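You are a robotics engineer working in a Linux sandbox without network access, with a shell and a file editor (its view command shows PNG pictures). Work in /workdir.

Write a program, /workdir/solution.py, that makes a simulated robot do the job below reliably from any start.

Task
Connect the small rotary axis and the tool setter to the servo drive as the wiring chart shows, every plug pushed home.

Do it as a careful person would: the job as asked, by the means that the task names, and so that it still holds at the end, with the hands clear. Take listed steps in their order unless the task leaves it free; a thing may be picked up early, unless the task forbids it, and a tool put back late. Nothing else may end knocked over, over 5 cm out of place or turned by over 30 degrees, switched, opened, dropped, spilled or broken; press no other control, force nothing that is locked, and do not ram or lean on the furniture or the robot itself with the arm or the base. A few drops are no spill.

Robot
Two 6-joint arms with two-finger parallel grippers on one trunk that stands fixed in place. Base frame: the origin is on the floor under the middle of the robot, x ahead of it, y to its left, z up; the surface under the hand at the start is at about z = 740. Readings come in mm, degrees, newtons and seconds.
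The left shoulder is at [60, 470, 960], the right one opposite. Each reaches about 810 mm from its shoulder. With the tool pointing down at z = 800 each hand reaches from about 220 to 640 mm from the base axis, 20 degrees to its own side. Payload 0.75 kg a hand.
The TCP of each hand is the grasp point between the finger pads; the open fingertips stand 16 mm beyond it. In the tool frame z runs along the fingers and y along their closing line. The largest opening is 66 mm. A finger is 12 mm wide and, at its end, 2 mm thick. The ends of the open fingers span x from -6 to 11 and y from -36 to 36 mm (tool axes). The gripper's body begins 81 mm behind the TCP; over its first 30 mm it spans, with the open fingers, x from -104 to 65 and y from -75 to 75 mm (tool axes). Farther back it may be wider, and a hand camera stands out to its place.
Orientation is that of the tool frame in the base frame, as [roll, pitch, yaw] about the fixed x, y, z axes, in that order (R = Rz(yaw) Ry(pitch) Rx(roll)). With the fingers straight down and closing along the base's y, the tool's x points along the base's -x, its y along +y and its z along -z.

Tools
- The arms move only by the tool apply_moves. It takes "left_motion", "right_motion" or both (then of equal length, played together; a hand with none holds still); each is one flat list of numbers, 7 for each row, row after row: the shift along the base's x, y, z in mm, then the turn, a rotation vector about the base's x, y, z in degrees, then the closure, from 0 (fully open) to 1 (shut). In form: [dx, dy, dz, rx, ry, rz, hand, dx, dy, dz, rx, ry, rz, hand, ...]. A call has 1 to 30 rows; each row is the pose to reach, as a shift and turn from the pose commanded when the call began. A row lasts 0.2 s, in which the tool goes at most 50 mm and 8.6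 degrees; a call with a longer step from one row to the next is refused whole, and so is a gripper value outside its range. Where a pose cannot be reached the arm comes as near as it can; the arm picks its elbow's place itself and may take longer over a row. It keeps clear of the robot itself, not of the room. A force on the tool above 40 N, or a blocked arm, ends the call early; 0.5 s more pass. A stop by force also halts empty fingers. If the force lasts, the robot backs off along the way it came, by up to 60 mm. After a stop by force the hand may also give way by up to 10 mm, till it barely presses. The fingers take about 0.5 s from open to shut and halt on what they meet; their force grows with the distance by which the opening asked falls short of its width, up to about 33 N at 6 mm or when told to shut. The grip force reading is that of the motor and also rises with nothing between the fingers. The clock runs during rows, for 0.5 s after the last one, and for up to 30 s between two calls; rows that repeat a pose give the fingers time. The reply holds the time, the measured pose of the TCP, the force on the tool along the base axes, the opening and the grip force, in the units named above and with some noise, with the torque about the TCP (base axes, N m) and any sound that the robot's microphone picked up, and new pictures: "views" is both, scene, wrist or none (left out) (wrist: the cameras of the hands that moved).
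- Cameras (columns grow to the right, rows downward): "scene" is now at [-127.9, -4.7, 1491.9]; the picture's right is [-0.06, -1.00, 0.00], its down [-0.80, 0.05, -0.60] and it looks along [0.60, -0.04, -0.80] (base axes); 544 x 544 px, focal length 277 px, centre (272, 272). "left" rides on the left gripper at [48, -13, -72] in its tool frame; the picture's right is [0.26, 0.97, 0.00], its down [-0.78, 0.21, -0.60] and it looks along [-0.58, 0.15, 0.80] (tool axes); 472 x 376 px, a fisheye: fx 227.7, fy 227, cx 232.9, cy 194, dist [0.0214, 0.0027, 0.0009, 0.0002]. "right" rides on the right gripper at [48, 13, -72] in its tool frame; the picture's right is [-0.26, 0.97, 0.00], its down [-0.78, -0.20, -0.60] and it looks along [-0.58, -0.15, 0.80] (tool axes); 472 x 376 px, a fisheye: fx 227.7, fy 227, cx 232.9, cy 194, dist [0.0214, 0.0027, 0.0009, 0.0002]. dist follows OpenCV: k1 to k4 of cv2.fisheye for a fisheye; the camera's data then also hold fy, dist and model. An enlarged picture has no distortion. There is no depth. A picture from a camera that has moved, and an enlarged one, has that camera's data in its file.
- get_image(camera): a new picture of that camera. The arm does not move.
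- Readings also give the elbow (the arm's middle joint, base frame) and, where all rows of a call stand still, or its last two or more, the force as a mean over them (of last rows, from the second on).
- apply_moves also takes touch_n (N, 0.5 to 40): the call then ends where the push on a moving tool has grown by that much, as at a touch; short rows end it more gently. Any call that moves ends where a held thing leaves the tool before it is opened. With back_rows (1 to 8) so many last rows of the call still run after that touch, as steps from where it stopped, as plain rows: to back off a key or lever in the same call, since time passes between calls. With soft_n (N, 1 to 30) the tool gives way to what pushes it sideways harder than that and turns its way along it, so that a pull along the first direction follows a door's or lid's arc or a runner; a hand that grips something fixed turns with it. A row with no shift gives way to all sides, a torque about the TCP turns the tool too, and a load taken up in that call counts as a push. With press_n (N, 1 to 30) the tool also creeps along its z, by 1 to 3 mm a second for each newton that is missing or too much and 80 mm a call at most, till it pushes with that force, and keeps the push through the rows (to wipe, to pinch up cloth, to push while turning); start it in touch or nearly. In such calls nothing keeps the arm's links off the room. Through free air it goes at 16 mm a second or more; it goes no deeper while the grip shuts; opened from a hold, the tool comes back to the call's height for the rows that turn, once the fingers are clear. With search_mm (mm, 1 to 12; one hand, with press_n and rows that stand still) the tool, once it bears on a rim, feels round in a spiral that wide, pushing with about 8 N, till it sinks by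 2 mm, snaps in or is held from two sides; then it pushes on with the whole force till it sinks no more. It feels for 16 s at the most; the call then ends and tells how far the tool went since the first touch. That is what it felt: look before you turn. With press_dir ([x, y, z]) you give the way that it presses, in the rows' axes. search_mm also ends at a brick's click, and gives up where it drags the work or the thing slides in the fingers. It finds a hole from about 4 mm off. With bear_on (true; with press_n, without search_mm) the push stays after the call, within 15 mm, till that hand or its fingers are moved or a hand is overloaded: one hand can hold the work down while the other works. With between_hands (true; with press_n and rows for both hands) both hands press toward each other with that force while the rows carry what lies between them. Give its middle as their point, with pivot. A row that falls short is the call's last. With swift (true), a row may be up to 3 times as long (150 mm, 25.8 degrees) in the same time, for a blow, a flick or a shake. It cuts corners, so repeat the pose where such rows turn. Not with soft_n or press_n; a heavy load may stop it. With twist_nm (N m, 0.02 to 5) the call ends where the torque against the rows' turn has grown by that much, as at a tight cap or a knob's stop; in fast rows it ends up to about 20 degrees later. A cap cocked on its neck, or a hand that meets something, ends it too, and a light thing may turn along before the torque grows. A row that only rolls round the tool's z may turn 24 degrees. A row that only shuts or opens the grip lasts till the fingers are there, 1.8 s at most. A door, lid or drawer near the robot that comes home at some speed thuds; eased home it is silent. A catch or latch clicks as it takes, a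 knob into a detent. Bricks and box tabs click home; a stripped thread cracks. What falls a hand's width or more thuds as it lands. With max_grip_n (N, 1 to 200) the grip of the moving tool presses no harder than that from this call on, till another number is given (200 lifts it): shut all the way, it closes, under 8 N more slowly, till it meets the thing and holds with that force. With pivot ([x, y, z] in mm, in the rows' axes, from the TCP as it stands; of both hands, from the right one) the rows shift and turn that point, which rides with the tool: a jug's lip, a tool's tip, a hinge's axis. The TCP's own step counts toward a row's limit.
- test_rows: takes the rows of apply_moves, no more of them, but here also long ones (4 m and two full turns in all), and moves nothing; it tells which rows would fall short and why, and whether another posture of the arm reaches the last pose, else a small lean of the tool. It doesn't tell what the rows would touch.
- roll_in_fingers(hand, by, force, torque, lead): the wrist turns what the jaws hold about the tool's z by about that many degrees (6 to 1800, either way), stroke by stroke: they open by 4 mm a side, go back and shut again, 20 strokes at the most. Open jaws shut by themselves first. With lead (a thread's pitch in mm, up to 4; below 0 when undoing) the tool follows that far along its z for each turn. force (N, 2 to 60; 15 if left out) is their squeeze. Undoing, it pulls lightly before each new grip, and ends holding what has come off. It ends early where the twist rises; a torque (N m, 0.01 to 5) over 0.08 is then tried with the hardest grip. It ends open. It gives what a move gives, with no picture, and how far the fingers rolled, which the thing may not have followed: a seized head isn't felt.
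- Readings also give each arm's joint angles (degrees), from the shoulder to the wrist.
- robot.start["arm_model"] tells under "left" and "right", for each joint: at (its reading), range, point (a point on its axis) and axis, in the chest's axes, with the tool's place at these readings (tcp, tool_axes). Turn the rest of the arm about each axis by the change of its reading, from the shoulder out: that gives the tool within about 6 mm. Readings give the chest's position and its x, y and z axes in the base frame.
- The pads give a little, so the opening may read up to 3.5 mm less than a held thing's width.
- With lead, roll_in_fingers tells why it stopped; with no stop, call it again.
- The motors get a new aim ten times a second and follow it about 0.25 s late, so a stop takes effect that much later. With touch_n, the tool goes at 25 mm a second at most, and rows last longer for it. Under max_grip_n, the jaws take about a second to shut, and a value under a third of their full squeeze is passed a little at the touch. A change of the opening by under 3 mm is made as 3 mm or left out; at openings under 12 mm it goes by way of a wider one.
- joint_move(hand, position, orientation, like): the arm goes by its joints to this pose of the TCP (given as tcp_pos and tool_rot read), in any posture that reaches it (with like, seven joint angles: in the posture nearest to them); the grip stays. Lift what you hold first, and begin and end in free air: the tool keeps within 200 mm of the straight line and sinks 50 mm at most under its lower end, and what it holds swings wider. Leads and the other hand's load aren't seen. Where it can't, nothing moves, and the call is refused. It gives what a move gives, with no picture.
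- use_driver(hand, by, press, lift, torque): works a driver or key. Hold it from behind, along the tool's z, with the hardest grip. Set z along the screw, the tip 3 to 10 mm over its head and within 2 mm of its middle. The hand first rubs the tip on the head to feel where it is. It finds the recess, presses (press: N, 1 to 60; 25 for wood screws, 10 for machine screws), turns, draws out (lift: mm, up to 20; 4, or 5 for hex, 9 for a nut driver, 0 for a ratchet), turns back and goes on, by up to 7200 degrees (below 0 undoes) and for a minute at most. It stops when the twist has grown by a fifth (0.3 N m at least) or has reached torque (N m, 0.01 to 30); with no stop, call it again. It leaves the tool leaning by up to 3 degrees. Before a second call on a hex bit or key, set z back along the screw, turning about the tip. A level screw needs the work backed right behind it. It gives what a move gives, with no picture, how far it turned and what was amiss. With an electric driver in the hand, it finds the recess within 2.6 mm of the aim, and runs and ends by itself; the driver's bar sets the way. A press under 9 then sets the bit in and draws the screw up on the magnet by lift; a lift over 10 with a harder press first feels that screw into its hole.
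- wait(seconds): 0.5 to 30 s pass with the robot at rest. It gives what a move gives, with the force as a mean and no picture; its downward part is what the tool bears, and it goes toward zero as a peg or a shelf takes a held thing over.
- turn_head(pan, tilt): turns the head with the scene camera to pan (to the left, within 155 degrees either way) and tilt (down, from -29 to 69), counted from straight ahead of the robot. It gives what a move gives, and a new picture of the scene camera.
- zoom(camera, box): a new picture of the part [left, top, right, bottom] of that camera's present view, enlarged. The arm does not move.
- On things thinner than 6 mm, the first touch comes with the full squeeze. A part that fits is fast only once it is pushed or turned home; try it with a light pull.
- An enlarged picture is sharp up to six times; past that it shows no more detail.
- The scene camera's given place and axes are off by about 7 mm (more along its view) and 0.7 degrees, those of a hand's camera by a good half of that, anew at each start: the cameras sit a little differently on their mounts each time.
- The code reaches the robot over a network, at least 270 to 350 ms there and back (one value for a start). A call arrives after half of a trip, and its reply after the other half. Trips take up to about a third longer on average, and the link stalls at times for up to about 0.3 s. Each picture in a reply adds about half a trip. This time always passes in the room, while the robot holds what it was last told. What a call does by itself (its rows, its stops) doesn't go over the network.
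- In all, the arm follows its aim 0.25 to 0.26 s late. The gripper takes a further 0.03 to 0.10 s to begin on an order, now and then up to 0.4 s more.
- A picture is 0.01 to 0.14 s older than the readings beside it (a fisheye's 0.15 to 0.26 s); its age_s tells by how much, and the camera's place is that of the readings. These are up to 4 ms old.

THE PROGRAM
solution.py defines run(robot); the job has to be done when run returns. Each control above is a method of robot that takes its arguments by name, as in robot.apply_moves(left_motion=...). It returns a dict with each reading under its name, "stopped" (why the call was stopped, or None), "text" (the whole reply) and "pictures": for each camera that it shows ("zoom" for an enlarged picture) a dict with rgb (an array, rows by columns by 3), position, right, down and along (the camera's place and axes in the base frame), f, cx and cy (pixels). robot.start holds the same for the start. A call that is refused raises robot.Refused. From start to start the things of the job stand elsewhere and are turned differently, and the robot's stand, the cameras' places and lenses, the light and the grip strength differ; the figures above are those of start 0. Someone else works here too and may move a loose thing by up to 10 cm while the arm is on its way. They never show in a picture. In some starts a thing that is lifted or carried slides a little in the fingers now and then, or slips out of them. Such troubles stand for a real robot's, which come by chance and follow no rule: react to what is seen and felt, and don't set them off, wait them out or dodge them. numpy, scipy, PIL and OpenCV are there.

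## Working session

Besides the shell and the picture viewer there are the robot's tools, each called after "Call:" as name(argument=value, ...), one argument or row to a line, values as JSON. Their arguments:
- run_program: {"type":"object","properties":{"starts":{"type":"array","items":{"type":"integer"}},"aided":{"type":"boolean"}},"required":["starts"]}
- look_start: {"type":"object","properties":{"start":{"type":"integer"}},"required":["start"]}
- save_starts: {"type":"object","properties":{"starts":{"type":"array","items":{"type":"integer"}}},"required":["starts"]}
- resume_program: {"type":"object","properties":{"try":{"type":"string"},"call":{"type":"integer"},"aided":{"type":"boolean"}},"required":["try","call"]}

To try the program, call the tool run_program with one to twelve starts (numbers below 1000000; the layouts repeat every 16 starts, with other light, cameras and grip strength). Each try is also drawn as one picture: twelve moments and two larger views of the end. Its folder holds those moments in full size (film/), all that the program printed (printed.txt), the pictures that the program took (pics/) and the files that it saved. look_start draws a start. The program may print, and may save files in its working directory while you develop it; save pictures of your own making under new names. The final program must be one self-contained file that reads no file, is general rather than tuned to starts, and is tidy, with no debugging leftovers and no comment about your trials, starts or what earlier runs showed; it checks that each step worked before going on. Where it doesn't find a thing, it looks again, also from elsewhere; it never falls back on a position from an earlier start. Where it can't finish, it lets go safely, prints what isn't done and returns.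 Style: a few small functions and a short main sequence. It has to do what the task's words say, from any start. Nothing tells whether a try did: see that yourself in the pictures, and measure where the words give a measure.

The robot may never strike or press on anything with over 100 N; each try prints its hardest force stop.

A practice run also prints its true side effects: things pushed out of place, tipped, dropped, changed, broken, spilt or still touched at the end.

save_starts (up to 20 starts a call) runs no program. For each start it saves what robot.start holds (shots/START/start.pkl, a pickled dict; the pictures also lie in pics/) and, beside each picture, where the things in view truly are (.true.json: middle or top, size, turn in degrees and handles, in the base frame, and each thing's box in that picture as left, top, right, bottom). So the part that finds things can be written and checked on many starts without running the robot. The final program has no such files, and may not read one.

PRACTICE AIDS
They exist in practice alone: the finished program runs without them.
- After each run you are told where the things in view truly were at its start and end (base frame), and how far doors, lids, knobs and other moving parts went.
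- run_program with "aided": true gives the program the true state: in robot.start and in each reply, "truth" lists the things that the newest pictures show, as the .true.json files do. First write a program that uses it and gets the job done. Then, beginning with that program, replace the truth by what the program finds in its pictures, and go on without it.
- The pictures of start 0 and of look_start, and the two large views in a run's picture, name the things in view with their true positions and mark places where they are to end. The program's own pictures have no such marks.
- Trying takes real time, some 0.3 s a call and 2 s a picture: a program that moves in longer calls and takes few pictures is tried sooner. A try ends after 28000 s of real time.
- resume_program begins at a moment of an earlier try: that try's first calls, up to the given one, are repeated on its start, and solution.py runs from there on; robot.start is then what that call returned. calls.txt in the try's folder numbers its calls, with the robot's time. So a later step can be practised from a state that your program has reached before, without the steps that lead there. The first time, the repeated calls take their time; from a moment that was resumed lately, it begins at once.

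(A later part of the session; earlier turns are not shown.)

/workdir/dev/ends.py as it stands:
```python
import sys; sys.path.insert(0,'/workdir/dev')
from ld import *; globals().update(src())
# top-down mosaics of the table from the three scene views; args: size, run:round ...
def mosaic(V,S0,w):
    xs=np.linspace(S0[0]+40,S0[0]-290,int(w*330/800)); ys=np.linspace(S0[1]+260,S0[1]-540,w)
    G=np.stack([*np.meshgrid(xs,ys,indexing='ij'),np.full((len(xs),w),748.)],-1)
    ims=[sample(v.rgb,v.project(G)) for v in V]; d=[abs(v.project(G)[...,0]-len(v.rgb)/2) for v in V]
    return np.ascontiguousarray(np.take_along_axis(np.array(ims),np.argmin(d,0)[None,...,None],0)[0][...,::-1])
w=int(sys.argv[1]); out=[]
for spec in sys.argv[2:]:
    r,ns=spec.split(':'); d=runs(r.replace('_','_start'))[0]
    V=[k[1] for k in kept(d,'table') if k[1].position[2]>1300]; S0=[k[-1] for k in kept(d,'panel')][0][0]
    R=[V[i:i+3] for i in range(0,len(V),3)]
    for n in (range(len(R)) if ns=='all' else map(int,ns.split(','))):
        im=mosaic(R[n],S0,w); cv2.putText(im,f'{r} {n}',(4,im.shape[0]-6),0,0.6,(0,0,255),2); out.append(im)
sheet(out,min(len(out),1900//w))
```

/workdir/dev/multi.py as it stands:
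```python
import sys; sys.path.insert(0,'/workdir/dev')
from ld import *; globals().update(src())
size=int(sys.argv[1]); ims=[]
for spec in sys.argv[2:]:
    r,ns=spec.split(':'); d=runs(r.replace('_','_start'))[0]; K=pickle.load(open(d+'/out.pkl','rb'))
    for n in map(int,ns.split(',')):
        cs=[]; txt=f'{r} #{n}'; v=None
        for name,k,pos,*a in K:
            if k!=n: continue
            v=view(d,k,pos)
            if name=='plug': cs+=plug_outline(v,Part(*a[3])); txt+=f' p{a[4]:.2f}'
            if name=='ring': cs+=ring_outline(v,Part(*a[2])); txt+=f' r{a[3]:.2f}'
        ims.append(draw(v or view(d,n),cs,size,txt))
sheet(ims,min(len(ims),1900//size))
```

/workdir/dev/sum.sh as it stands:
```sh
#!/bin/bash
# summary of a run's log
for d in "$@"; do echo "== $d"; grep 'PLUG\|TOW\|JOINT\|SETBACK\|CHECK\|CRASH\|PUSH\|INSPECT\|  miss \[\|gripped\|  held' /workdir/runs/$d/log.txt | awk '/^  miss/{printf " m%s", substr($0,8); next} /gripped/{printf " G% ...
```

```bash
cd /workdir; dev/sum.sh 031_start56 031_start54 031_start63 031_start57| cut -c1-200; grep -B8 -A4 "force" runs/031_start54/log.txt | grep -v fit_ | cut -c1-200 | head -30
```

```text
== 031_start56

PLUG yellow [455.2 57.6 748.3] left along -9 tilt 13 roll 18 m[ 1.8 -3.1 -1.7] G[ 4.2 -0. 11.9] h(-8,14,12 r0) h(-7,14,12 r0)
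 PUSH yellow left True st0 home=True 11.25
PLUG blue [ 324.4 -268.8 748.3] right along -9 tilt 25 roll 0 m[ 1.1 -1.6 0.9] G[ 3.6 -2.4 9. ]
PLUG blue [387.6 224. 748.3] left along -9 tilt 25 roll 0 m[-0.6 2. 1.5] G[ 4.1 1.2 10.2] h(-9,23,9 r0) h(-8,25,9 r0) h(-10,24,9 r0)
 PUSH blue right True st0 home=True 10.50 h(-8,25,10 r0)
 PUSH blue left True st12 home=True 11.25
PLUG green [ 235.1 -222.6 748.3] right along -9 tilt 25 roll -12 m[ 1.3 -1.7 -0.7] G[ 5.3 -2.9 12.7]
PLUG green [323.2 266.6 748.3] left along -9 tilt 25 roll 0 m[0.5 3.6 1. ] G[3.8 1.2 9.5] [- h(-6,21,15 r0) h(-9,25,9 r0) h(-7,22,17 r0)
 PUSH green right False st2 h(-7,28,17 r0)
 PUSH green right False st11 h(-6,32,17 r0)
 PUSH green right False st3
SETBACK the green plug did not go home
PLUG green [ 368.1 -211. 748.3] right along -9 tilt 25 roll 0 m[0.6 2.9 0.4] G[ 3.8 -1. 9.5]
PLUG green [346.1 183.7 748.3] left along -9 tilt 25 roll 0
SETBACK the green plug is not where it was
PLUG green [ 374.8 -209.9 748.3] right along -9 tilt 25 roll 0 m[ 2.3 0.4 -0.7] G[ 3.7 -1.4 9.2]
PLUG green [326.4 248.1 748.3] left along -9 tilt 25 roll 0 m[0.6 3.9 0.7] G[3.7 1. 9.5] [- h(-7,25,9 r0) h(-8,25,9 r0) h(-8,25,10 r0)
 PUSH green right True st0 home=True 11.25 h(-7,25,10 r0)
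 PUSH green left True st0 home=True 10.75
PLUG orange [ 312.1 -115.5 748.3] right along -9 tilt 25 roll 0 m[ 2.2 -1. -0.2] G[ 3.6 -2.1 9.1]
PLUG orange [261.8 382.3 748.3] left along -9 tilt 25 roll 0 m[0. 3.9 0.7] G[3.8 1.2 9.6] [- h(-7,25,9 r0) h(-9,25,9 r0)
SETBACK the orange plug has moved too far in the fingers
PLUG orange [ 375.2 -168.6 748.3] right along -9 tilt 25 roll 0 m[0.5 0.7 0.2] G[ 3.7 -1. 9.3]
PLUG orange [376.6 251.2 748.3] left along -9 tilt 25 roll 0 m[0.3 1.7 1.3] G[3.7 1.1 9.3] [- h(-8,24,9 r0) h(-8,24,9 r-5) h(-9,24,10 r0)
 PUSH orange right True st0 home=True 11.00 h(-8,24,10 r-5)
 PUSH orange left False st13 home=True 11.75

== 031_start54

TOW yellow [488.4 89.2 748.3] left at [474.1 130.8 742. ] -65.22 tilt 15 roll 24 by [-125 -32 0] 0.00
PLUG yellow [374.1 62.3 748.3] left along -9 tilt 25 roll 0 m[ 1.8 -3.1 1.8] G[ 4.7 1.7 11.3] h(-7,26,11 r0) h(-8,24,12 r0)
 PUSH yellow left True st0 home=True 12.00
PLUG green [ 466. -111.1 748.3] right along -9 tilt 25 roll 12 m[ 1.3 -1.8 -1. ] G[ 4.8 0.6 11.6]
PLUG green [368.8 348. 748.3] left along -9 tilt 25 roll 0 m[ 3. 3.2 -0.1] G[4. 0.4 9.9] [- h(-9,25,12 r0) h(-9,25,10 r0) h(-7,25,12 r0)
 PUSH green right True st0 home=True 10.75 h(-9,26,10 r0)
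 PUSH green left True st0 home=True 11.50
TOW blue [ 503.9 -284.6 748.3] right at [455.6 -70.2 742. ] -47.27 tilt 15 roll 12 by [-50 32 0] -25.00
TOW blue [ 484.9 -246.2 748.3] right at [ 453.5 -137.8 742. ] -61.81 tilt 15 roll 12 by [-50 32 0] -25.00
SETBACK the blue cable slipped out of the fingers
TOW blue [ 485.7 -248.4 748.3] right at [ 458.5 -153.1 742. ] -61.14 tilt 30 roll 12 by [-50 32 0] -25.00
PLUG blue [ 444.9 -225.2 748.3] right along -9 tilt 30 roll 6 m[ 2.5 4.5 -0.3] G[4. 0.5 9.8] [-
PLUG blue [315.1 223.4 748.3] left along -9 tilt 25 roll 0 m[2.2 3.4 0.9] G[ 4.1 0.6 10.1] h(-7,28,9 r0) h(-7,25,10 r0) h(-6,29,10 r0)
 PUSH blue right True st11 home=True 11.00 h(-8,23,10 r0)
 PUSH blue left True st12 home=True 11.00
CHECK green right home=False None
PLUG green [ 471.5 -213.5 748.3] right along -9 tilt 25 roll 0 m[-0. 0. -2.3] G[ 2.3 -0.9 6.4] h(-8,25,7 r0) h(-9,25,7 r0)
 PUSH green right True st0 home=True 11.50
PLUG orange [ 252.7 -198.1 748.3] right along -9 tilt 25 roll 0 m[ 1.1 -2. -0.6] G[3.3 0.9 8.4] [-
PLUG orange [272.3 288.8 748.3] left along -9 tilt 25 roll 0 m[1.8 2.7 1. ] G[3.9 0.3 9.8] [- h(-8,25,8 r0) h(-7,23,9 r-5) h(-5,25,9 r0)
 PUSH orange right True st7 home=True 10.75 h(-8,23,10 r-5)
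 PUSH orange left True st0 home=True 10.50

== 031_start63

TOW yellow [551.8 63.9 748.3] left at [555.7 108.1 742. ] -84.79 tilt 15 roll 30 by [-100 32 0] 0.00
SETBACK the left hand did not get a grip
TOW yellow [551.5 64. 748.3] left at [528.5 271.5 742. ] -75.08 tilt 15 roll 18 by [-50 32 0] -25.00
SETBACK the left hand did not get a grip
TOW yellow [552.4 64. 748.3] left at [558.8 107.5 742. ] -92.98 tilt 0 roll 30 by [-100 32 0] 0.00
SETBACK the left hand did not get a grip
TOW yellow [546.7 63.4 748.3] left at [558.4 105.9 742. ] 82.29 tilt 0 roll -30 by [-100 64 0] -25.00
PLUG yellow [422.5 126.7 748.3] left along -9 tilt 25 roll 0 m[ 0.7 -2.7 1.7] G[ 4.2 1.5 10.4] h(-9,25,10 r0) h(-9,25,10 r0)
 PUSH yellow left True st0 home=True 10.75
TOW blue [ 551.2 -252.1 748.3] right at [ 546.7 -208.3 742. ] 101.22 tilt 0 roll -24 by [-100 0 0] 0.00
PLUG green [516.4 -67.5 748.3] right along -5 tilt 13 roll 18 m[-0.9 -1.6 1.7] G[ 4.6 -1.8 13.3]
PLUG green [474.7 427.1 748.3] left along -9 tilt 25 roll 0 m[0.7 1. 1.3] G[ 4. 2. 10.] [- h(-8,14,14 r0) h(-9,24,10 r0) h(-8,13,14 r0)
 PUSH green right True st0 home=True 10.75 h(-10,25,10 r0)
 PUSH green left True st0 home=True 10.50
PLUG blue [ 434.9 -249.9 748.3] right along -9 tilt 25 roll 0 m[ 1.2 -0.3 1. ] G[ 4. -2.5 10. ]
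PLUG blue [430.7 254.4 748.3] left along -9 tilt 25 roll 0 m[-1.7 2.6 1.9] G[3.7 1.8 9.4] [- h(-7,25,10 r0) h(-11,25,9 r0) h(-6,24,10 r0)
 PUSH blue right True st0 home=True 12.00 h(-11,25,10 r0)
 PUSH blue left True st0 home=True 11.50
PLUG orange [ 342.4 -186.9 748.3] right along -9 tilt 25 roll 0 m[ 2. -0. 1.1] G[ 4.1 -2.1 10.1]
PLUG orange [349.3 311.2 748.3] left along -9 tilt 25 roll 0 m[-0.8 1.3 1.3] G[3.7 1.7 9.4] [- h(-7,24,10 r0) h(-10,25,9 r0) h(-6,24,10 r0)
 PUSH orange right True st0 home=True 11.25 h(-10,25,10 r0)
 PUSH orange left True st0 home=True 10.50

== 031_start57

TOW yellow [448.5 16.5 748.3] left at [459.2 101.5 742. ] -93.25 tilt 0 roll 18 by [-50 32 0] 0.00
SETBACK the left hand did not get a grip
PLUG yellow [453.1 15.8 748.3] left along -5 tilt 19 roll 18 m[ 2.7 -2. -2.3] G[ 4.6 1.1 12.1] h(-4,19,12 r0) h(-4,19,12 r0)
 PUSH yellow left True st0 home=True 10.75
TOW blue [412.4 241.2 748.3] left at [424.1 156.2 742. ] 97.87 tilt 0 roll -6 by [-50 -96 0] 0.00
PLUG blue [ 399.8 -256. 748.3] right along -9 tilt 25 roll 0 m[ 0.1 -2.4 0.1] G[3.8 0.7 9.6] [-
PLUG blue [400.5 141.7 748.3] left along -9 tilt 25 roll 0 m[-3. 1.8 1.1] G[ 2.8 -0.1 7.5]
SETBACK a plug was not carried freely: stopped in row 5 (right hand): the held thing left the tool; the commanded pose is now the measured one
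PLUG blue [ 378.7 -275.8 748.3] right along -9 tilt 25 roll 0 m[-0. -0.7 0.5] G[3.6 1.2 9.1] [-
PLUG blue [386.4 146.2 748.3] left along -9 tilt 25 roll 0 m[-2. 2.1 1.6] G[ 3.5 -0.2 9. ] h(-9,25,9 r0) h(-12,23,9 r0) h(-7,24,10 r0)
 PUSH blue right True st0 home=True 10.75 h(-11,24,9 r0)
 PUSH blue left True st12 home=True 11.00
TOW green [ 458.7 -131.7 748.3] right at [443. -75.9 742. ] -62.79 tilt 0 roll 12 by [-50 32 0] 0.00
PLUG green [428.9 -91.7 748.3] right along -13 tilt 25 roll 0 m[ 0.8 -2.7 -0. ] G[3.5 0.2 8.9] [-
PLUG green [365.5 348.8 748.3] left along -9 tilt 25 roll 0 m[-0.5 -0.2 0.5] G[ 3.4 -0.2 8.6] h(-12,25,9 r0) h(-10,24,8 r0) h(-11,25,9 r0)
 PUSH green right True st0 home=True 11.50 h(-11,24,9 r0)
 PUSH green left True st0 home=True 11.25
PLUG orange [ 253.7 -219.6 748.3] right along -9 tilt 25 roll -12 m[-1.2 -1.3 1.7] G[ 4.8 0.9 11.7]
PLUG orange [277.2 274.3 748.3] left along -9 tilt 25 roll 0 m[ 0.2 -1.1 0. ] G[ 3.4 -0.3 8.7] h(-12,24,11 r0) h(-8,24,8 r0) h(-11,24,12 r0)
 PUSH orange right True st10 home=True 10.25 h(-9,24,9 r0)
 PUSH orange left True st0 home=True 12.00

TOW yellow [488.4  89.2 748.3] left at [474.1 130.8 742. ] -65.22 tilt 15 roll 24 by [-125  -32    0] 0.00
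    l t: 45.5 by [ 143.  -337.7 -210.9] [ 15.2 -27.  -68.5] p [421.5 134.2 871.7] F [-0.8  2.4  0.9] gap 20.20 0.20
    l t: 46.9 by [ 22.4  -5.1 -61.6] [ 0.1 -0.6  0. ] p [442.6 127.5 811. ] F [-2.9  2.1  1.1] gap 20.20 0.10
  cable #14 [471.4 129.4 742. ] -61.30
    l t: 48.4 by [  8.8  -0.4 -20.9] [-0.  -0.2  4.4] p [452.  125.1 789.8] F [-2.2  1.9  1.9] gap 20.20 0.00
  cable #15 [470.7 129.  742. ] -61.92
    l t: 49.8 by [  3.6  -2.2 -11.4] [0.3 0.3 0.5] p [456.  123.8 777.3] F [-1.9  1.4  1.4] gap 20.20 0.10
    l t: 50.8 by [ 2.4  0.7 -6.2] [-0.1  0.1 -0.4] p [458.6 125.4 771.1] F [-1.9  1.9  1.1] gap 20.20 0.00
    l t: 53.5 by [  8.4   3.8 -21.9] [-0.5 -0.   0. ] p [465.9 126.2 755.1] F [-0.6 -0.6  3.2] gap 20.00 0.10 stopped in row 8 (left hand): the force on the tool changed by as much as was asked; the c
    l t: 55.0 by [-0.  -0.  -4.9] [0. 0. 0.] p [464.7 126.3 754.2] F [ 0.1 -0.6  0.6] gap 10.90 0.10
    l t: 56.6 by [-0.  -0.  -4.9] [0. 0. 0.] p [464.9 125.2 752.7] F [-0.8  1.   1.2] gap 2.40 28.90
    l t: 58.1 by [-18.8   0.   35. ] [0. 0. 0.] p [444.  129.8 766.2] F [ 2.6 -1.7 -1.6] gap 2.40 28.80
    l t: 60.4 by [-18.8 -25.6   0. ] [0. 0. 0.] p [423.8 105.  772.6] F [-0.7  1.3 -1.1] gap 2.40 28.70
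--
PLUG yellow [374.1  62.3 748.3] left along -9 tilt 25 roll 0
    l t: 82.8 by [  47.8 -388.5 -206.7] [-18.  -19.  -83.8] p [328.2  79.2 872. ] F [-2.3  2.4  1.2] gap 29.40 0.20
    l t: 84.3 by [ 22.8  -7.4 -64.6] [ 0.6 -0.9 -0. ] p [348.7  69.6 806.7] F [-2.7  2.2  1.1] gap 29.40 0.00
    l t: 86.6 by [  1.5   8.3 -29.6] [2.5 0.2 2.2] p [354.4  75.6 780.4] F [-0.6 -0.3  1.6] gap 29.40 0.00
    l t: 88.6 by [  7.7   1.3 -13.5] [ 0.5  0.3 -0.2] p [358.9  78.7 764.3] F [-3.2  2.2  1.9] gap 29.40 0.00
    l t: 89.6 by [ 3.2 -1.8 -5.4] [-0.4 -0.1 -0.1] p [361.8  77.4 758.8] F [-1.6  1.7  1.3] gap 29.40 0.10
    l t: 92.1 by [  0.3  -0.5 -23.9] [-0.1 -0.3  0.2] p [366.4  73.  749.9] F [-2.9  1.9  7.7] gap 28.80 0.00 stopped in row 8 (left hand): the force on the tool changed by as much as was asked; the c
  miss [ 1.8 -3.1  1.8]
    l t: 94.3 by [-0.  -0.  -0.2] [0. 0. 0.] p [367.5  73.  750.6] F [2.1 0.2 3.9] gap 20.20 0.40
    l t: 95.5 by [-0.  -0.  -0.2] [0. 0. 0.] p [367.4  72.5 751.1] F [-0.7 -0.3  4.4] gap 15.40 29.40
--
PLUG green [ 466.  -111.1  748.3] right along -9 tilt 25 roll 12
    r t: 146.3 by [ 134.3  362.  -209.2] [ -4.  -27.  -60.1] p [ 415.4 -107.8  867.3] F [-3.4 -4.  -0.7] gap 29.00 0.10
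    r t: 147.7 by [ 20.8   5.1 -57. ] [ 1.3 -0.6  0.1] p [ 433.5 -101.   810.1] F [-3.2 -4.8  1.1] gap 29.00 0.10
    r t: 149.7 by [ 10.3   2.3 -22.1] [-0.4 -0.7 -3.2] p [444.1 -97.3 787.6] F [-3.  -3.   1.1] gap 29.00 0.00
    r t: 151.6 by [ 8.  -2.4 -9. ] [-0.4  0.1 -0.3] p [ 451.9 -100.4  778.3] F [-2.5 -4.4  0.9] gap 29.00 0.10
```

```bash
cd /workdir; grep -n "stopped" runs/031_start54/log.txt | grep -v "changed by as much\|it sank\|first touch" | cut -c1-250; grep -n "sockets\|rank\|  cost\|TOW\|PLUG\|tow cost\|pinch cost" runs/031_start54/log.txt | cut -c1-170; python3 dev/ends.py 470 031_54:all
```

```text
281:    r t: 318.5 by [-7.5  0.  35. ] [0. 0. 0.] p [ 443.5 -141.3  777.5] F [-0.2 -0.1  0.8] gap 0.00 21.80 stopped in row 4 (right hand): the held thing left the tool; the commanded pose is now the
327:    r t: 375.0 by [ 11.8 -15.5 -14.9] [-0.5 -0.  -0.3] p [ 433.3 -216.5  760.6] F [-6.9 -2.3  9.8] gap 26.60 0.00 stopped in row 1 (right hand): the force on the tool passed its limit at 52 N (the reading
23:  sockets [-16.  -17.3 -16.5 -15.4 -16.9 -18.4 -18.3] [-0. -0. -0. -0. -0. -0. -0.]
31:  rank yellow [0.  1.  1.  0.  0.5] green [0.  2.  1.  0.  1.3] blue [0.  2.  1.  0.  1.7] orange [0. 2. 1. 0. 1.]
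32:  cost [9.3]
33:  pinch cost 4.66
34:  tow cost 1.38 inside 0
35:TOW yellow [488.4  89.2 748.3] left at [474.1 130.8 742. ] -65.22 tilt 15 roll 24 by [-125  -32    0] 0.00
53:  sockets [-14.7 -17.3 -16.5 -15.4 -16.9 -18.4 -18.3] [-0. -0. -0. -0. -0. -0. -0.]
61:  rank yellow [0.  1.  1.  0.  0.4] green [0.  2.  1.  1.  0.8] blue [0.  2.  1.  2.  1.3] orange [0.  2.  1.  0.  1.1]
62:  cost [0.0]
63:PLUG yellow [374.1  62.3 748.3] left along -9 tilt 25 roll 0
117:  sockets [ 84.8 -17.3 -16.5 -15.4 -16.9 -18.4 -18.3] [-0.9 -0.  -0.  -0.  -0.  -0.  -0. ]
124:  rank green [0.  2.  1.  0.  0.3] blue [0.  2.  1.  0.  0.8] orange [0.  2.  1.  0.  0.9]
125:  cost [1.4, 0.0]
126:PLUG green [ 466.  -111.1  748.3] right along -9 tilt 25 roll 12
141:PLUG green [368.8 348.  748.3] left along -9 tilt 25 roll 0
234:  sockets [ 85.   87.3 -16.5 -15.4  -5.1 -18.4  83.7] [-0.9 -0.9 -0.  -0.   0.  -0.  -0.9]
239:  rank blue [0. 2. 1. 0. 0.] orange [0. 2. 1. 0. 0.]
240:  cost [26.0, 0.1]
241:  pinch cost 9.37
242:  tow cost 1.55 inside 0
243:TOW blue [ 503.9 -284.6  748.3] right at [455.6 -70.2 742. ] -47.27 tilt 15 roll 12 by [-50  32   0] -25.00
261:  sockets [ 85.2  87.3 -16.5 -15.4 -16.9 -18.4  84.7] [-0.9 -0.9 -0.  -0.  -0.  -0.  -0.9]
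266:  rank blue [0. 2. 1. 0. 0.] orange [0. 2. 1. 0. 0.]
267:  cost [16.5, 0.1]
268:  pinch cost 5.51
269:  tow cost 1.50 inside 0
270:TOW blue [ 484.9 -246.2  748.3] right at [ 453.5 -137.8  742. ] -61.81 tilt 15 roll 12 by [-50  32   0] -25.00
286:  sockets [ 85.1  87.3 -16.5 -15.4 -16.9 -18.4  84.8] [-0.9 -0.9 -0.  -0.  -0.  -0.  -1.8]
291:  rank blue [0. 2. 1. 0. 0.] orange [0. 2. 1. 0. 0.]
292:  cost [16.5, 0.1]
293:  pinch cost 5.35
294:  tow cost 1.66 inside 0
295:TOW blue [ 485.7 -248.4  748.3] right at [ 458.5 -153.1  742. ] -61.14 tilt 30 roll 12 by [-50  32   0] -25.00
313:  sockets [ 85.1  87.3 -16.5 -15.4 -16.9 -18.4  86.2] [-0.9 -0.9 -0.  -0.  -0.  -0.  -0.9]
318:  rank blue [0. 2. 1. 0. 0.] orange [0.  2.  1.  0.  0.2]
319:  cost [6.8, 0.1]
320:PLUG blue [ 444.9 -225.2  748.3] right along -9 tilt 30 roll 6
335:PLUG blue [315.1 223.4 748.3] left along -9 tilt 25 roll 0
501:  sockets [ 85.1  87.1  83.9 -15.4  86.6 -18.4 -18.3] [-0.9  0.  -0.9 -0.  -0.9 -0.  -0. ]
511:  rank green [0. 1. 1. 0. 0.] orange [0.  2.  1.  0.  0.3]
512:  cost [0.0]
513:PLUG green [ 471.5 -213.5  748.3] right along -9 tilt 25 roll 0
567:  sockets [ 85.3  86.8  84.2 -15.4  86.6 -18.4  86.2] [-0.9 -0.9 -0.9 -0.  -0.9 -0.  -0.9]
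570:  rank orange [0 2 1 0 0]
571:  cost [0.0, 0.4]
572:PLUG orange [ 252.7 -198.1  748.3] right along -9 tilt 25 roll 0
587:PLUG orange [272.3 288.8 748.3] left along -9 tilt 25 roll 0
703:  sockets [85.3 87.2 84.8 83.7 86.7 87.5 86.2] [-0.9 -0.9 -0.9 -1.8 -0.9 -0.9 -0.9]
```

View /workdir/dev/a.png

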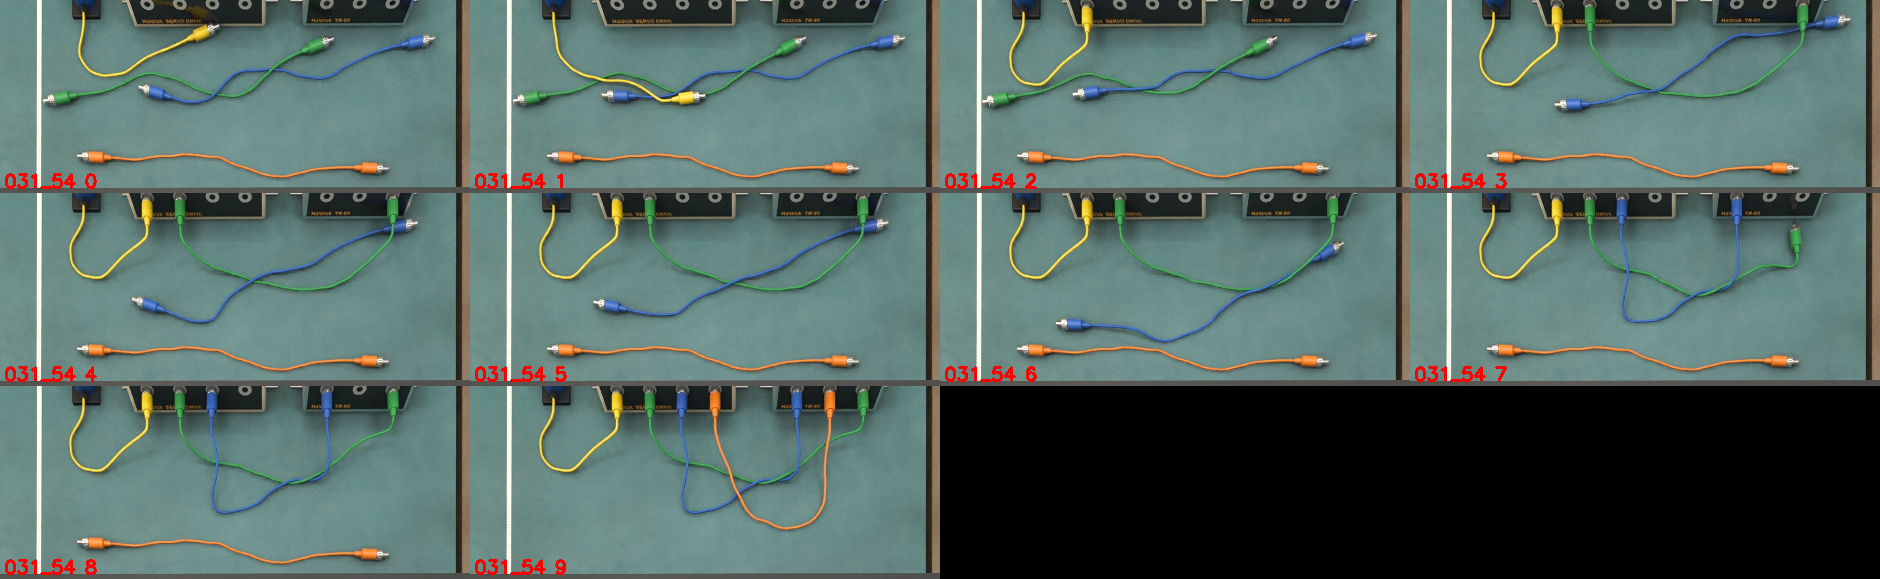

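```bash
cd /workdir; sed -n 318,372p runs/031_start54/log.txt | cut -c1-230; python3 dev/multi.py 420 031_54:$(sed -n 320,335p runs/031_start54/log.txt | grep -o "#[0-9]*" | tr -d '#' | paste -sd,)
```

```text
  rank blue [0. 2. 1. 0. 0.] orange [0.  2.  1.  0.  0.2]
  cost [6.8, 0.1]
PLUG blue [ 444.9 -225.2  748.3] right along -9 tilt 30 roll 6
    r t: 367.8 by [ 111.4  246.5 -208.1] [-12.3 -33.6 -53.2] p [ 391.5 -221.   874.6] F [-0.7 -2.   0.5] gap 28.60 0.10
    r t: 369.2 by [ 23.9   4.3 -65.8] [ 1.7 -0.1  0.3] p [ 413.1 -216.2  809. ] F [-2.4 -2.9  1.8] gap 28.60 0.10
  fit_plug #79 blue [ 440.3 -222.7  748.2] -62.33 0.95 score 0.39 share 0.72 
    r t: 371.5 by [  8.8   3.2 -20.5] [-0.3 -0.5 -8.2] p [ 422.2 -210.9  788.9] F [-3.6 -2.3  2.9] gap 28.40 0.00
  fit_plug #80 blue [ 451.9 -239.7  732.4] -61.85 4.29 score 0.70 share 0.46 
    r t: 373.8 by [ 21.2 -19.7 -27. ] [-0.6  0.5 -0.8] p [ 432.3 -214.7  768.9] F [-22.6   1.8  19.6] gap 26.30 0.10
    r t: 375.0 by [ 11.8 -15.5 -14.9] [-0.5 -0.  -0.3] p [ 433.3 -216.5  760.6] F [-6.9 -2.3  9.8] gap 26.60 0.00 stopped in row 1 (right hand): the force on the tool passed its limit at 52 N (the reading
    r t: 376.9 by [ 13.  -12.5 -30.5] [-0.4 -0.3 -0.9] p [ 432.3 -216.3  760.5] F [-4.7 -2.2  4.2] gap 26.50 0.10 stopped in row 6 (right hand): the force on the tool changed by as much as was asked; the 
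  fit_plug #81 blue [ 439.8 -222.8  749.7] -72.63 1.12 score 0.68 share 0.89 
  miss [ 2.5  4.5 -0.3]
    r t: 379.6 by [-0.  -0.  -1.2] [0. 0. 0.] p [ 431.1 -215.3  760.3] F [-6.8 -3.1 -0.1] gap 19.60 0.00 heard: pop
    r t: 381.1 by [-0.  -0.  -1.2] [0. 0. 0.] p [ 432.1 -215.7  760.7] F [-4.1 -1.6 -0.3] gap 15.70 29.10
  fit_plug #82 blue [ 438.1 -223.   750.6] -60.36 2.03 score 0.63 share 0.76 
  gripped [4.  0.5 9.8] [-87.6   2.8  48.2] 15.70
PLUG blue [315.1 223.4 748.3] left along -9 tilt 25 roll 0
    l t: 385.7 by [  -8.2 -253.1 -210.6] [ 21.  -18.1  87.9] p [274.3 217.5 869. ] F [-1.9  1.7  0. ] gap 29.30 0.10
    l t: 387.2 by [ 18.8  -3.8 -61.6] [-0.9 -0.4  0.5] p [290.2 213.  807.2] F [-0.8  2.6  0.6] gap 29.30 0.20
  fit_plug #83 blue [321.1 236.2 744.7] 88.28 2.01 score 0.93 share 0.93 
    l t: 389.3 by [ 18.6  13.3 -23.8] [ 1.8 -0.5 -2.1] p [309.1 225.6 783.1] F [-2.1  0.7  1.8] gap 29.30 0.00
  fit_plug #84 blue [319.8 234.  743.8] 87.95 1.32 score 0.92 share 0.91 
    l t: 391.3 by [ 10.3  -1.4 -10.4] [-0.1  0.4 -0.1] p [318.5 224.6 772.3] F [-1.9  1.5  1.7] gap 29.30 0.00
    l t: 392.3 by [ 0.9 -0.4 -7.6] [-0.2  0.2 -0.1] p [320.8 224.9 765.1] F [-1.3  2.4  1. ] gap 29.30 0.10
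    l t: 394.7 by [ -1.4  -0.7 -24.4] [ 0.1 -0.2  0.4] p [320.3 224.1 754. ] F [-0.8  0.1  0.1] gap 29.30 0.10 stopped in row 8 (left hand): the force on the tool changed by as much as was asked; the c
  fit_plug #85 blue [317.3 232.5 743.3] 87.94 1.55 score 0.82 share 0.88 
  miss [2.2 3.4 0.9]
    l t: 396.9 by [-0. -0. -0.] [0. 0. 0.] p [320.4 224.1 754.1] F [-1.1  0.6  1.4] gap 20.30 0.10
    l t: 398.1 by [-0. -0. -0.] [0. 0. 0.] p [320.3 224.4 754.4] F [ 0.   0.9 -0.5] gap 15.50 29.00
  fit_plug #86 blue [319.9 232.8 743.7] 88.48 1.45 score 0.79 share 0.71 
  gripped [ 4.1  0.6 10.1] [-90.1  -0.   43.3] 15.50
    r t: 400.9 by [-30.7   0.   95. ] [0. 0. 0.] p [ 405.1 -214.3  846.2] F [ 2.9  1.7 -1.4] gap 15.70 28.40
    l t: 400.9 by [10.  0. 95.] [0. 0. 0.] p [327.9 226.2 837.2] F [ 0.2 -0.3 -2.3] gap 15.50 28.70
  fit_plug #87 blue [ 410.4 -222.3  836.4] -60.69 2.40 score 0.90 share 0.80 
  held -7.90 28.75 depth 9.48 roll 0 gap 15.70 28.40
  fit_plug #88 blue [327.9 234.8 827.2] 88.31 3.10 score 0.84 share 0.75 
  held -7.35 25.41 depth 9.70 roll 0 gap 15.50 28.70
    r t: 406.1 by [-29.  105.5 -10. ] [-3.8  5.1 61.9] p [ 375.4 -112.3  835. ] F [ 0.8  2.9 -1.8] gap 15.50 29.10
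    l t: 406.1 by [ 48.3 -45.3  -0.7] [ -3.3   1.6 -87.9] p [378.1 179.5 837.6] F [ 1.2 -2.8 -1.4] gap 15.40 28.30
  fit_plug #89 blue [ 382.7 -113.   824.3] 0.66 -2.28 score 0.89 share 0.82 
  held -6.44 29.08 depth 9.65 roll 0 gap 15.50 29.10
    r t: 408.1 by [17.1  3.5  1.4] [ 0.2 -2.3  0.5] p [ 387.8 -107.7  844.5] F [-1.4 -2.  -0.9] gap 15.50 28.50
    r t: 409.5 by [ 22.7  -1.  -34.1] [-0.4  0.1 -0.5] p [ 410.8 -108.   815.6] F [-2.  -2.4  0.6] gap 15.50 29.10
    r t: 410.7 by [ 13.7  -0.6 -16.2] [-0.8  0.3 -0.2] p [ 425.4 -107.1  798.1] F [-2.2 -4.2  0. ] gap 15.50 28.90
  fit_plug #90 blue [ 434.3 -108.6  787.6] 0.82 0.22 score 0.91 share 0.82 
  fit_ring #90 [ 503.7 -106.3  784.3] [-1.3 -1.7] score 0.66 share 0.71
  tip-ring [-47.4  -3.3   2. ] angle [2.2 1.9]
    r t: 413.1 by [10.7  4.3 -0.9] [-0.   1.9 -2.2] p [ 436.4 -103.7  796.9] F [-2.2 -3.5  1. ] gap 15.50 29.00
  fit_plug #91 blue [ 444.2 -104.7  786.2] -1.33 -1.70 score 0.89 share 0.81 
  fit_ring #91 [ 502.2 -105.3  784.3] [-1.3 -1.8] score 0.70 share 0.77
  tip-ring [-35.9  -1.    0.2] angle [-0.  0.]
    r t: 415.2 by [ 8.   0.8 -0.2] [0. 0. 0.] p [ 444.2 -101.8  797. ] F [-3.2 -3.4  0.7] gap 15.50 29.20
  fit_plug #92 blue [ 451.9 -102.7  786. ] -1.25 -1.67 score 0.88 share 0.82 
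  fit_ring #92 [ 501.4 -104.7  784.6] [-1.6 -1.1] score 0.75 share 0.72
```

View /workdir/dev/a.png

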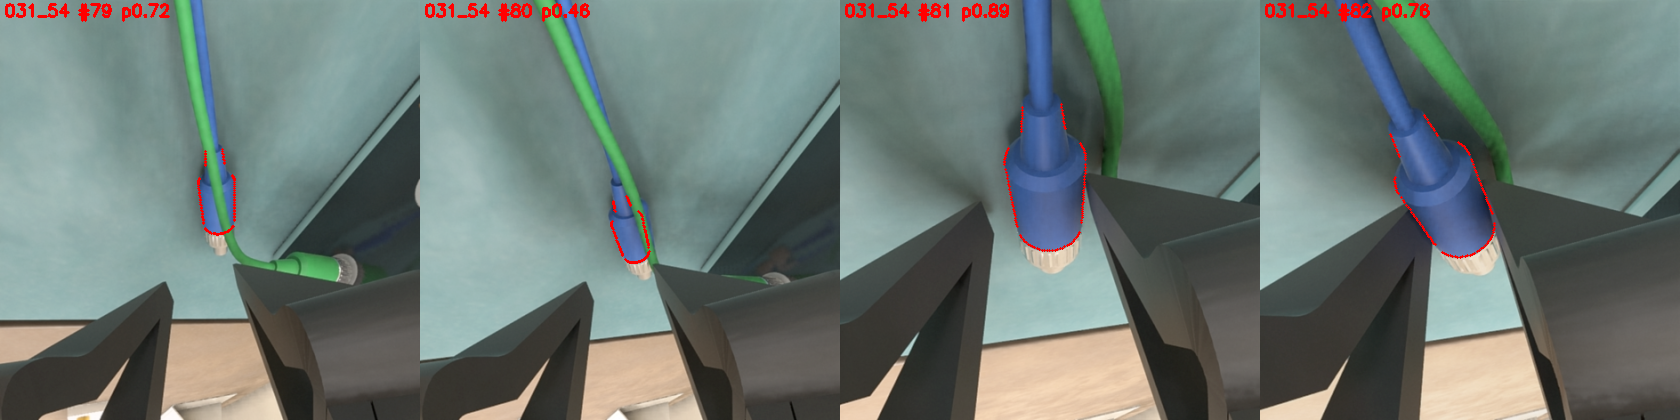

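```bash
cd /workdir; cat > dev/t42.py <<'E'
import sys,glob,pickle,numpy as np
R=[]
for d in sorted(sum([glob.glob('/workdir/runs/'+p) for p in sys.argv[1:]],[])):
    for k in pickle.load(open(d+'/out.pkl','rb')):
        if k[0]=='plug' and k[7]>0.42: R.append((d[-11:],k[1],k[5],*(k[6][0]-k[4][0]),k[7]))
for w in (10,20,35):
    a=np.array([r[3:] for r in R if r[2]==w]); print(w,len(a),np.percentile(abs(a[:,:3]),[50,95,99,99.8,100],axis=0).T.round(1).tolist())
for r in R:
    if r[2]==10 and (abs(r[5])>9 or max(abs(r[3]),abs(r[4]))>12): print(*r[:3],np.round(r[3:],2))
E
python3 dev/t42.py '027*' '030*' '031*'
```

```text
10 2841 [[0.3, 1.7, 2.7, 5.2, 12.1], [0.3, 1.3, 2.1, 3.1, 17.1], [0.3, 1.1, 1.7, 3.8, 17.2]]
20 184 [[2.7, 6.3, 10.6, 12.2, 12.9], [3.9, 9.2, 11.6, 12.2, 12.2], [2.6, 5.6, 7.7, 9.9, 10.9]]
35 217 [[3.4, 10.1, 14.5, 32.1, 43.1], [3.2, 11.2, 17.0, 19.2, 19.4], [2.7, 6.7, 9.0, 10.1, 10.7]]
031_start54 80 10 [ 11.65 -17.06 -15.78   0.46]
031_start54 81 10 [-12.15  16.98  17.22   0.89]
```

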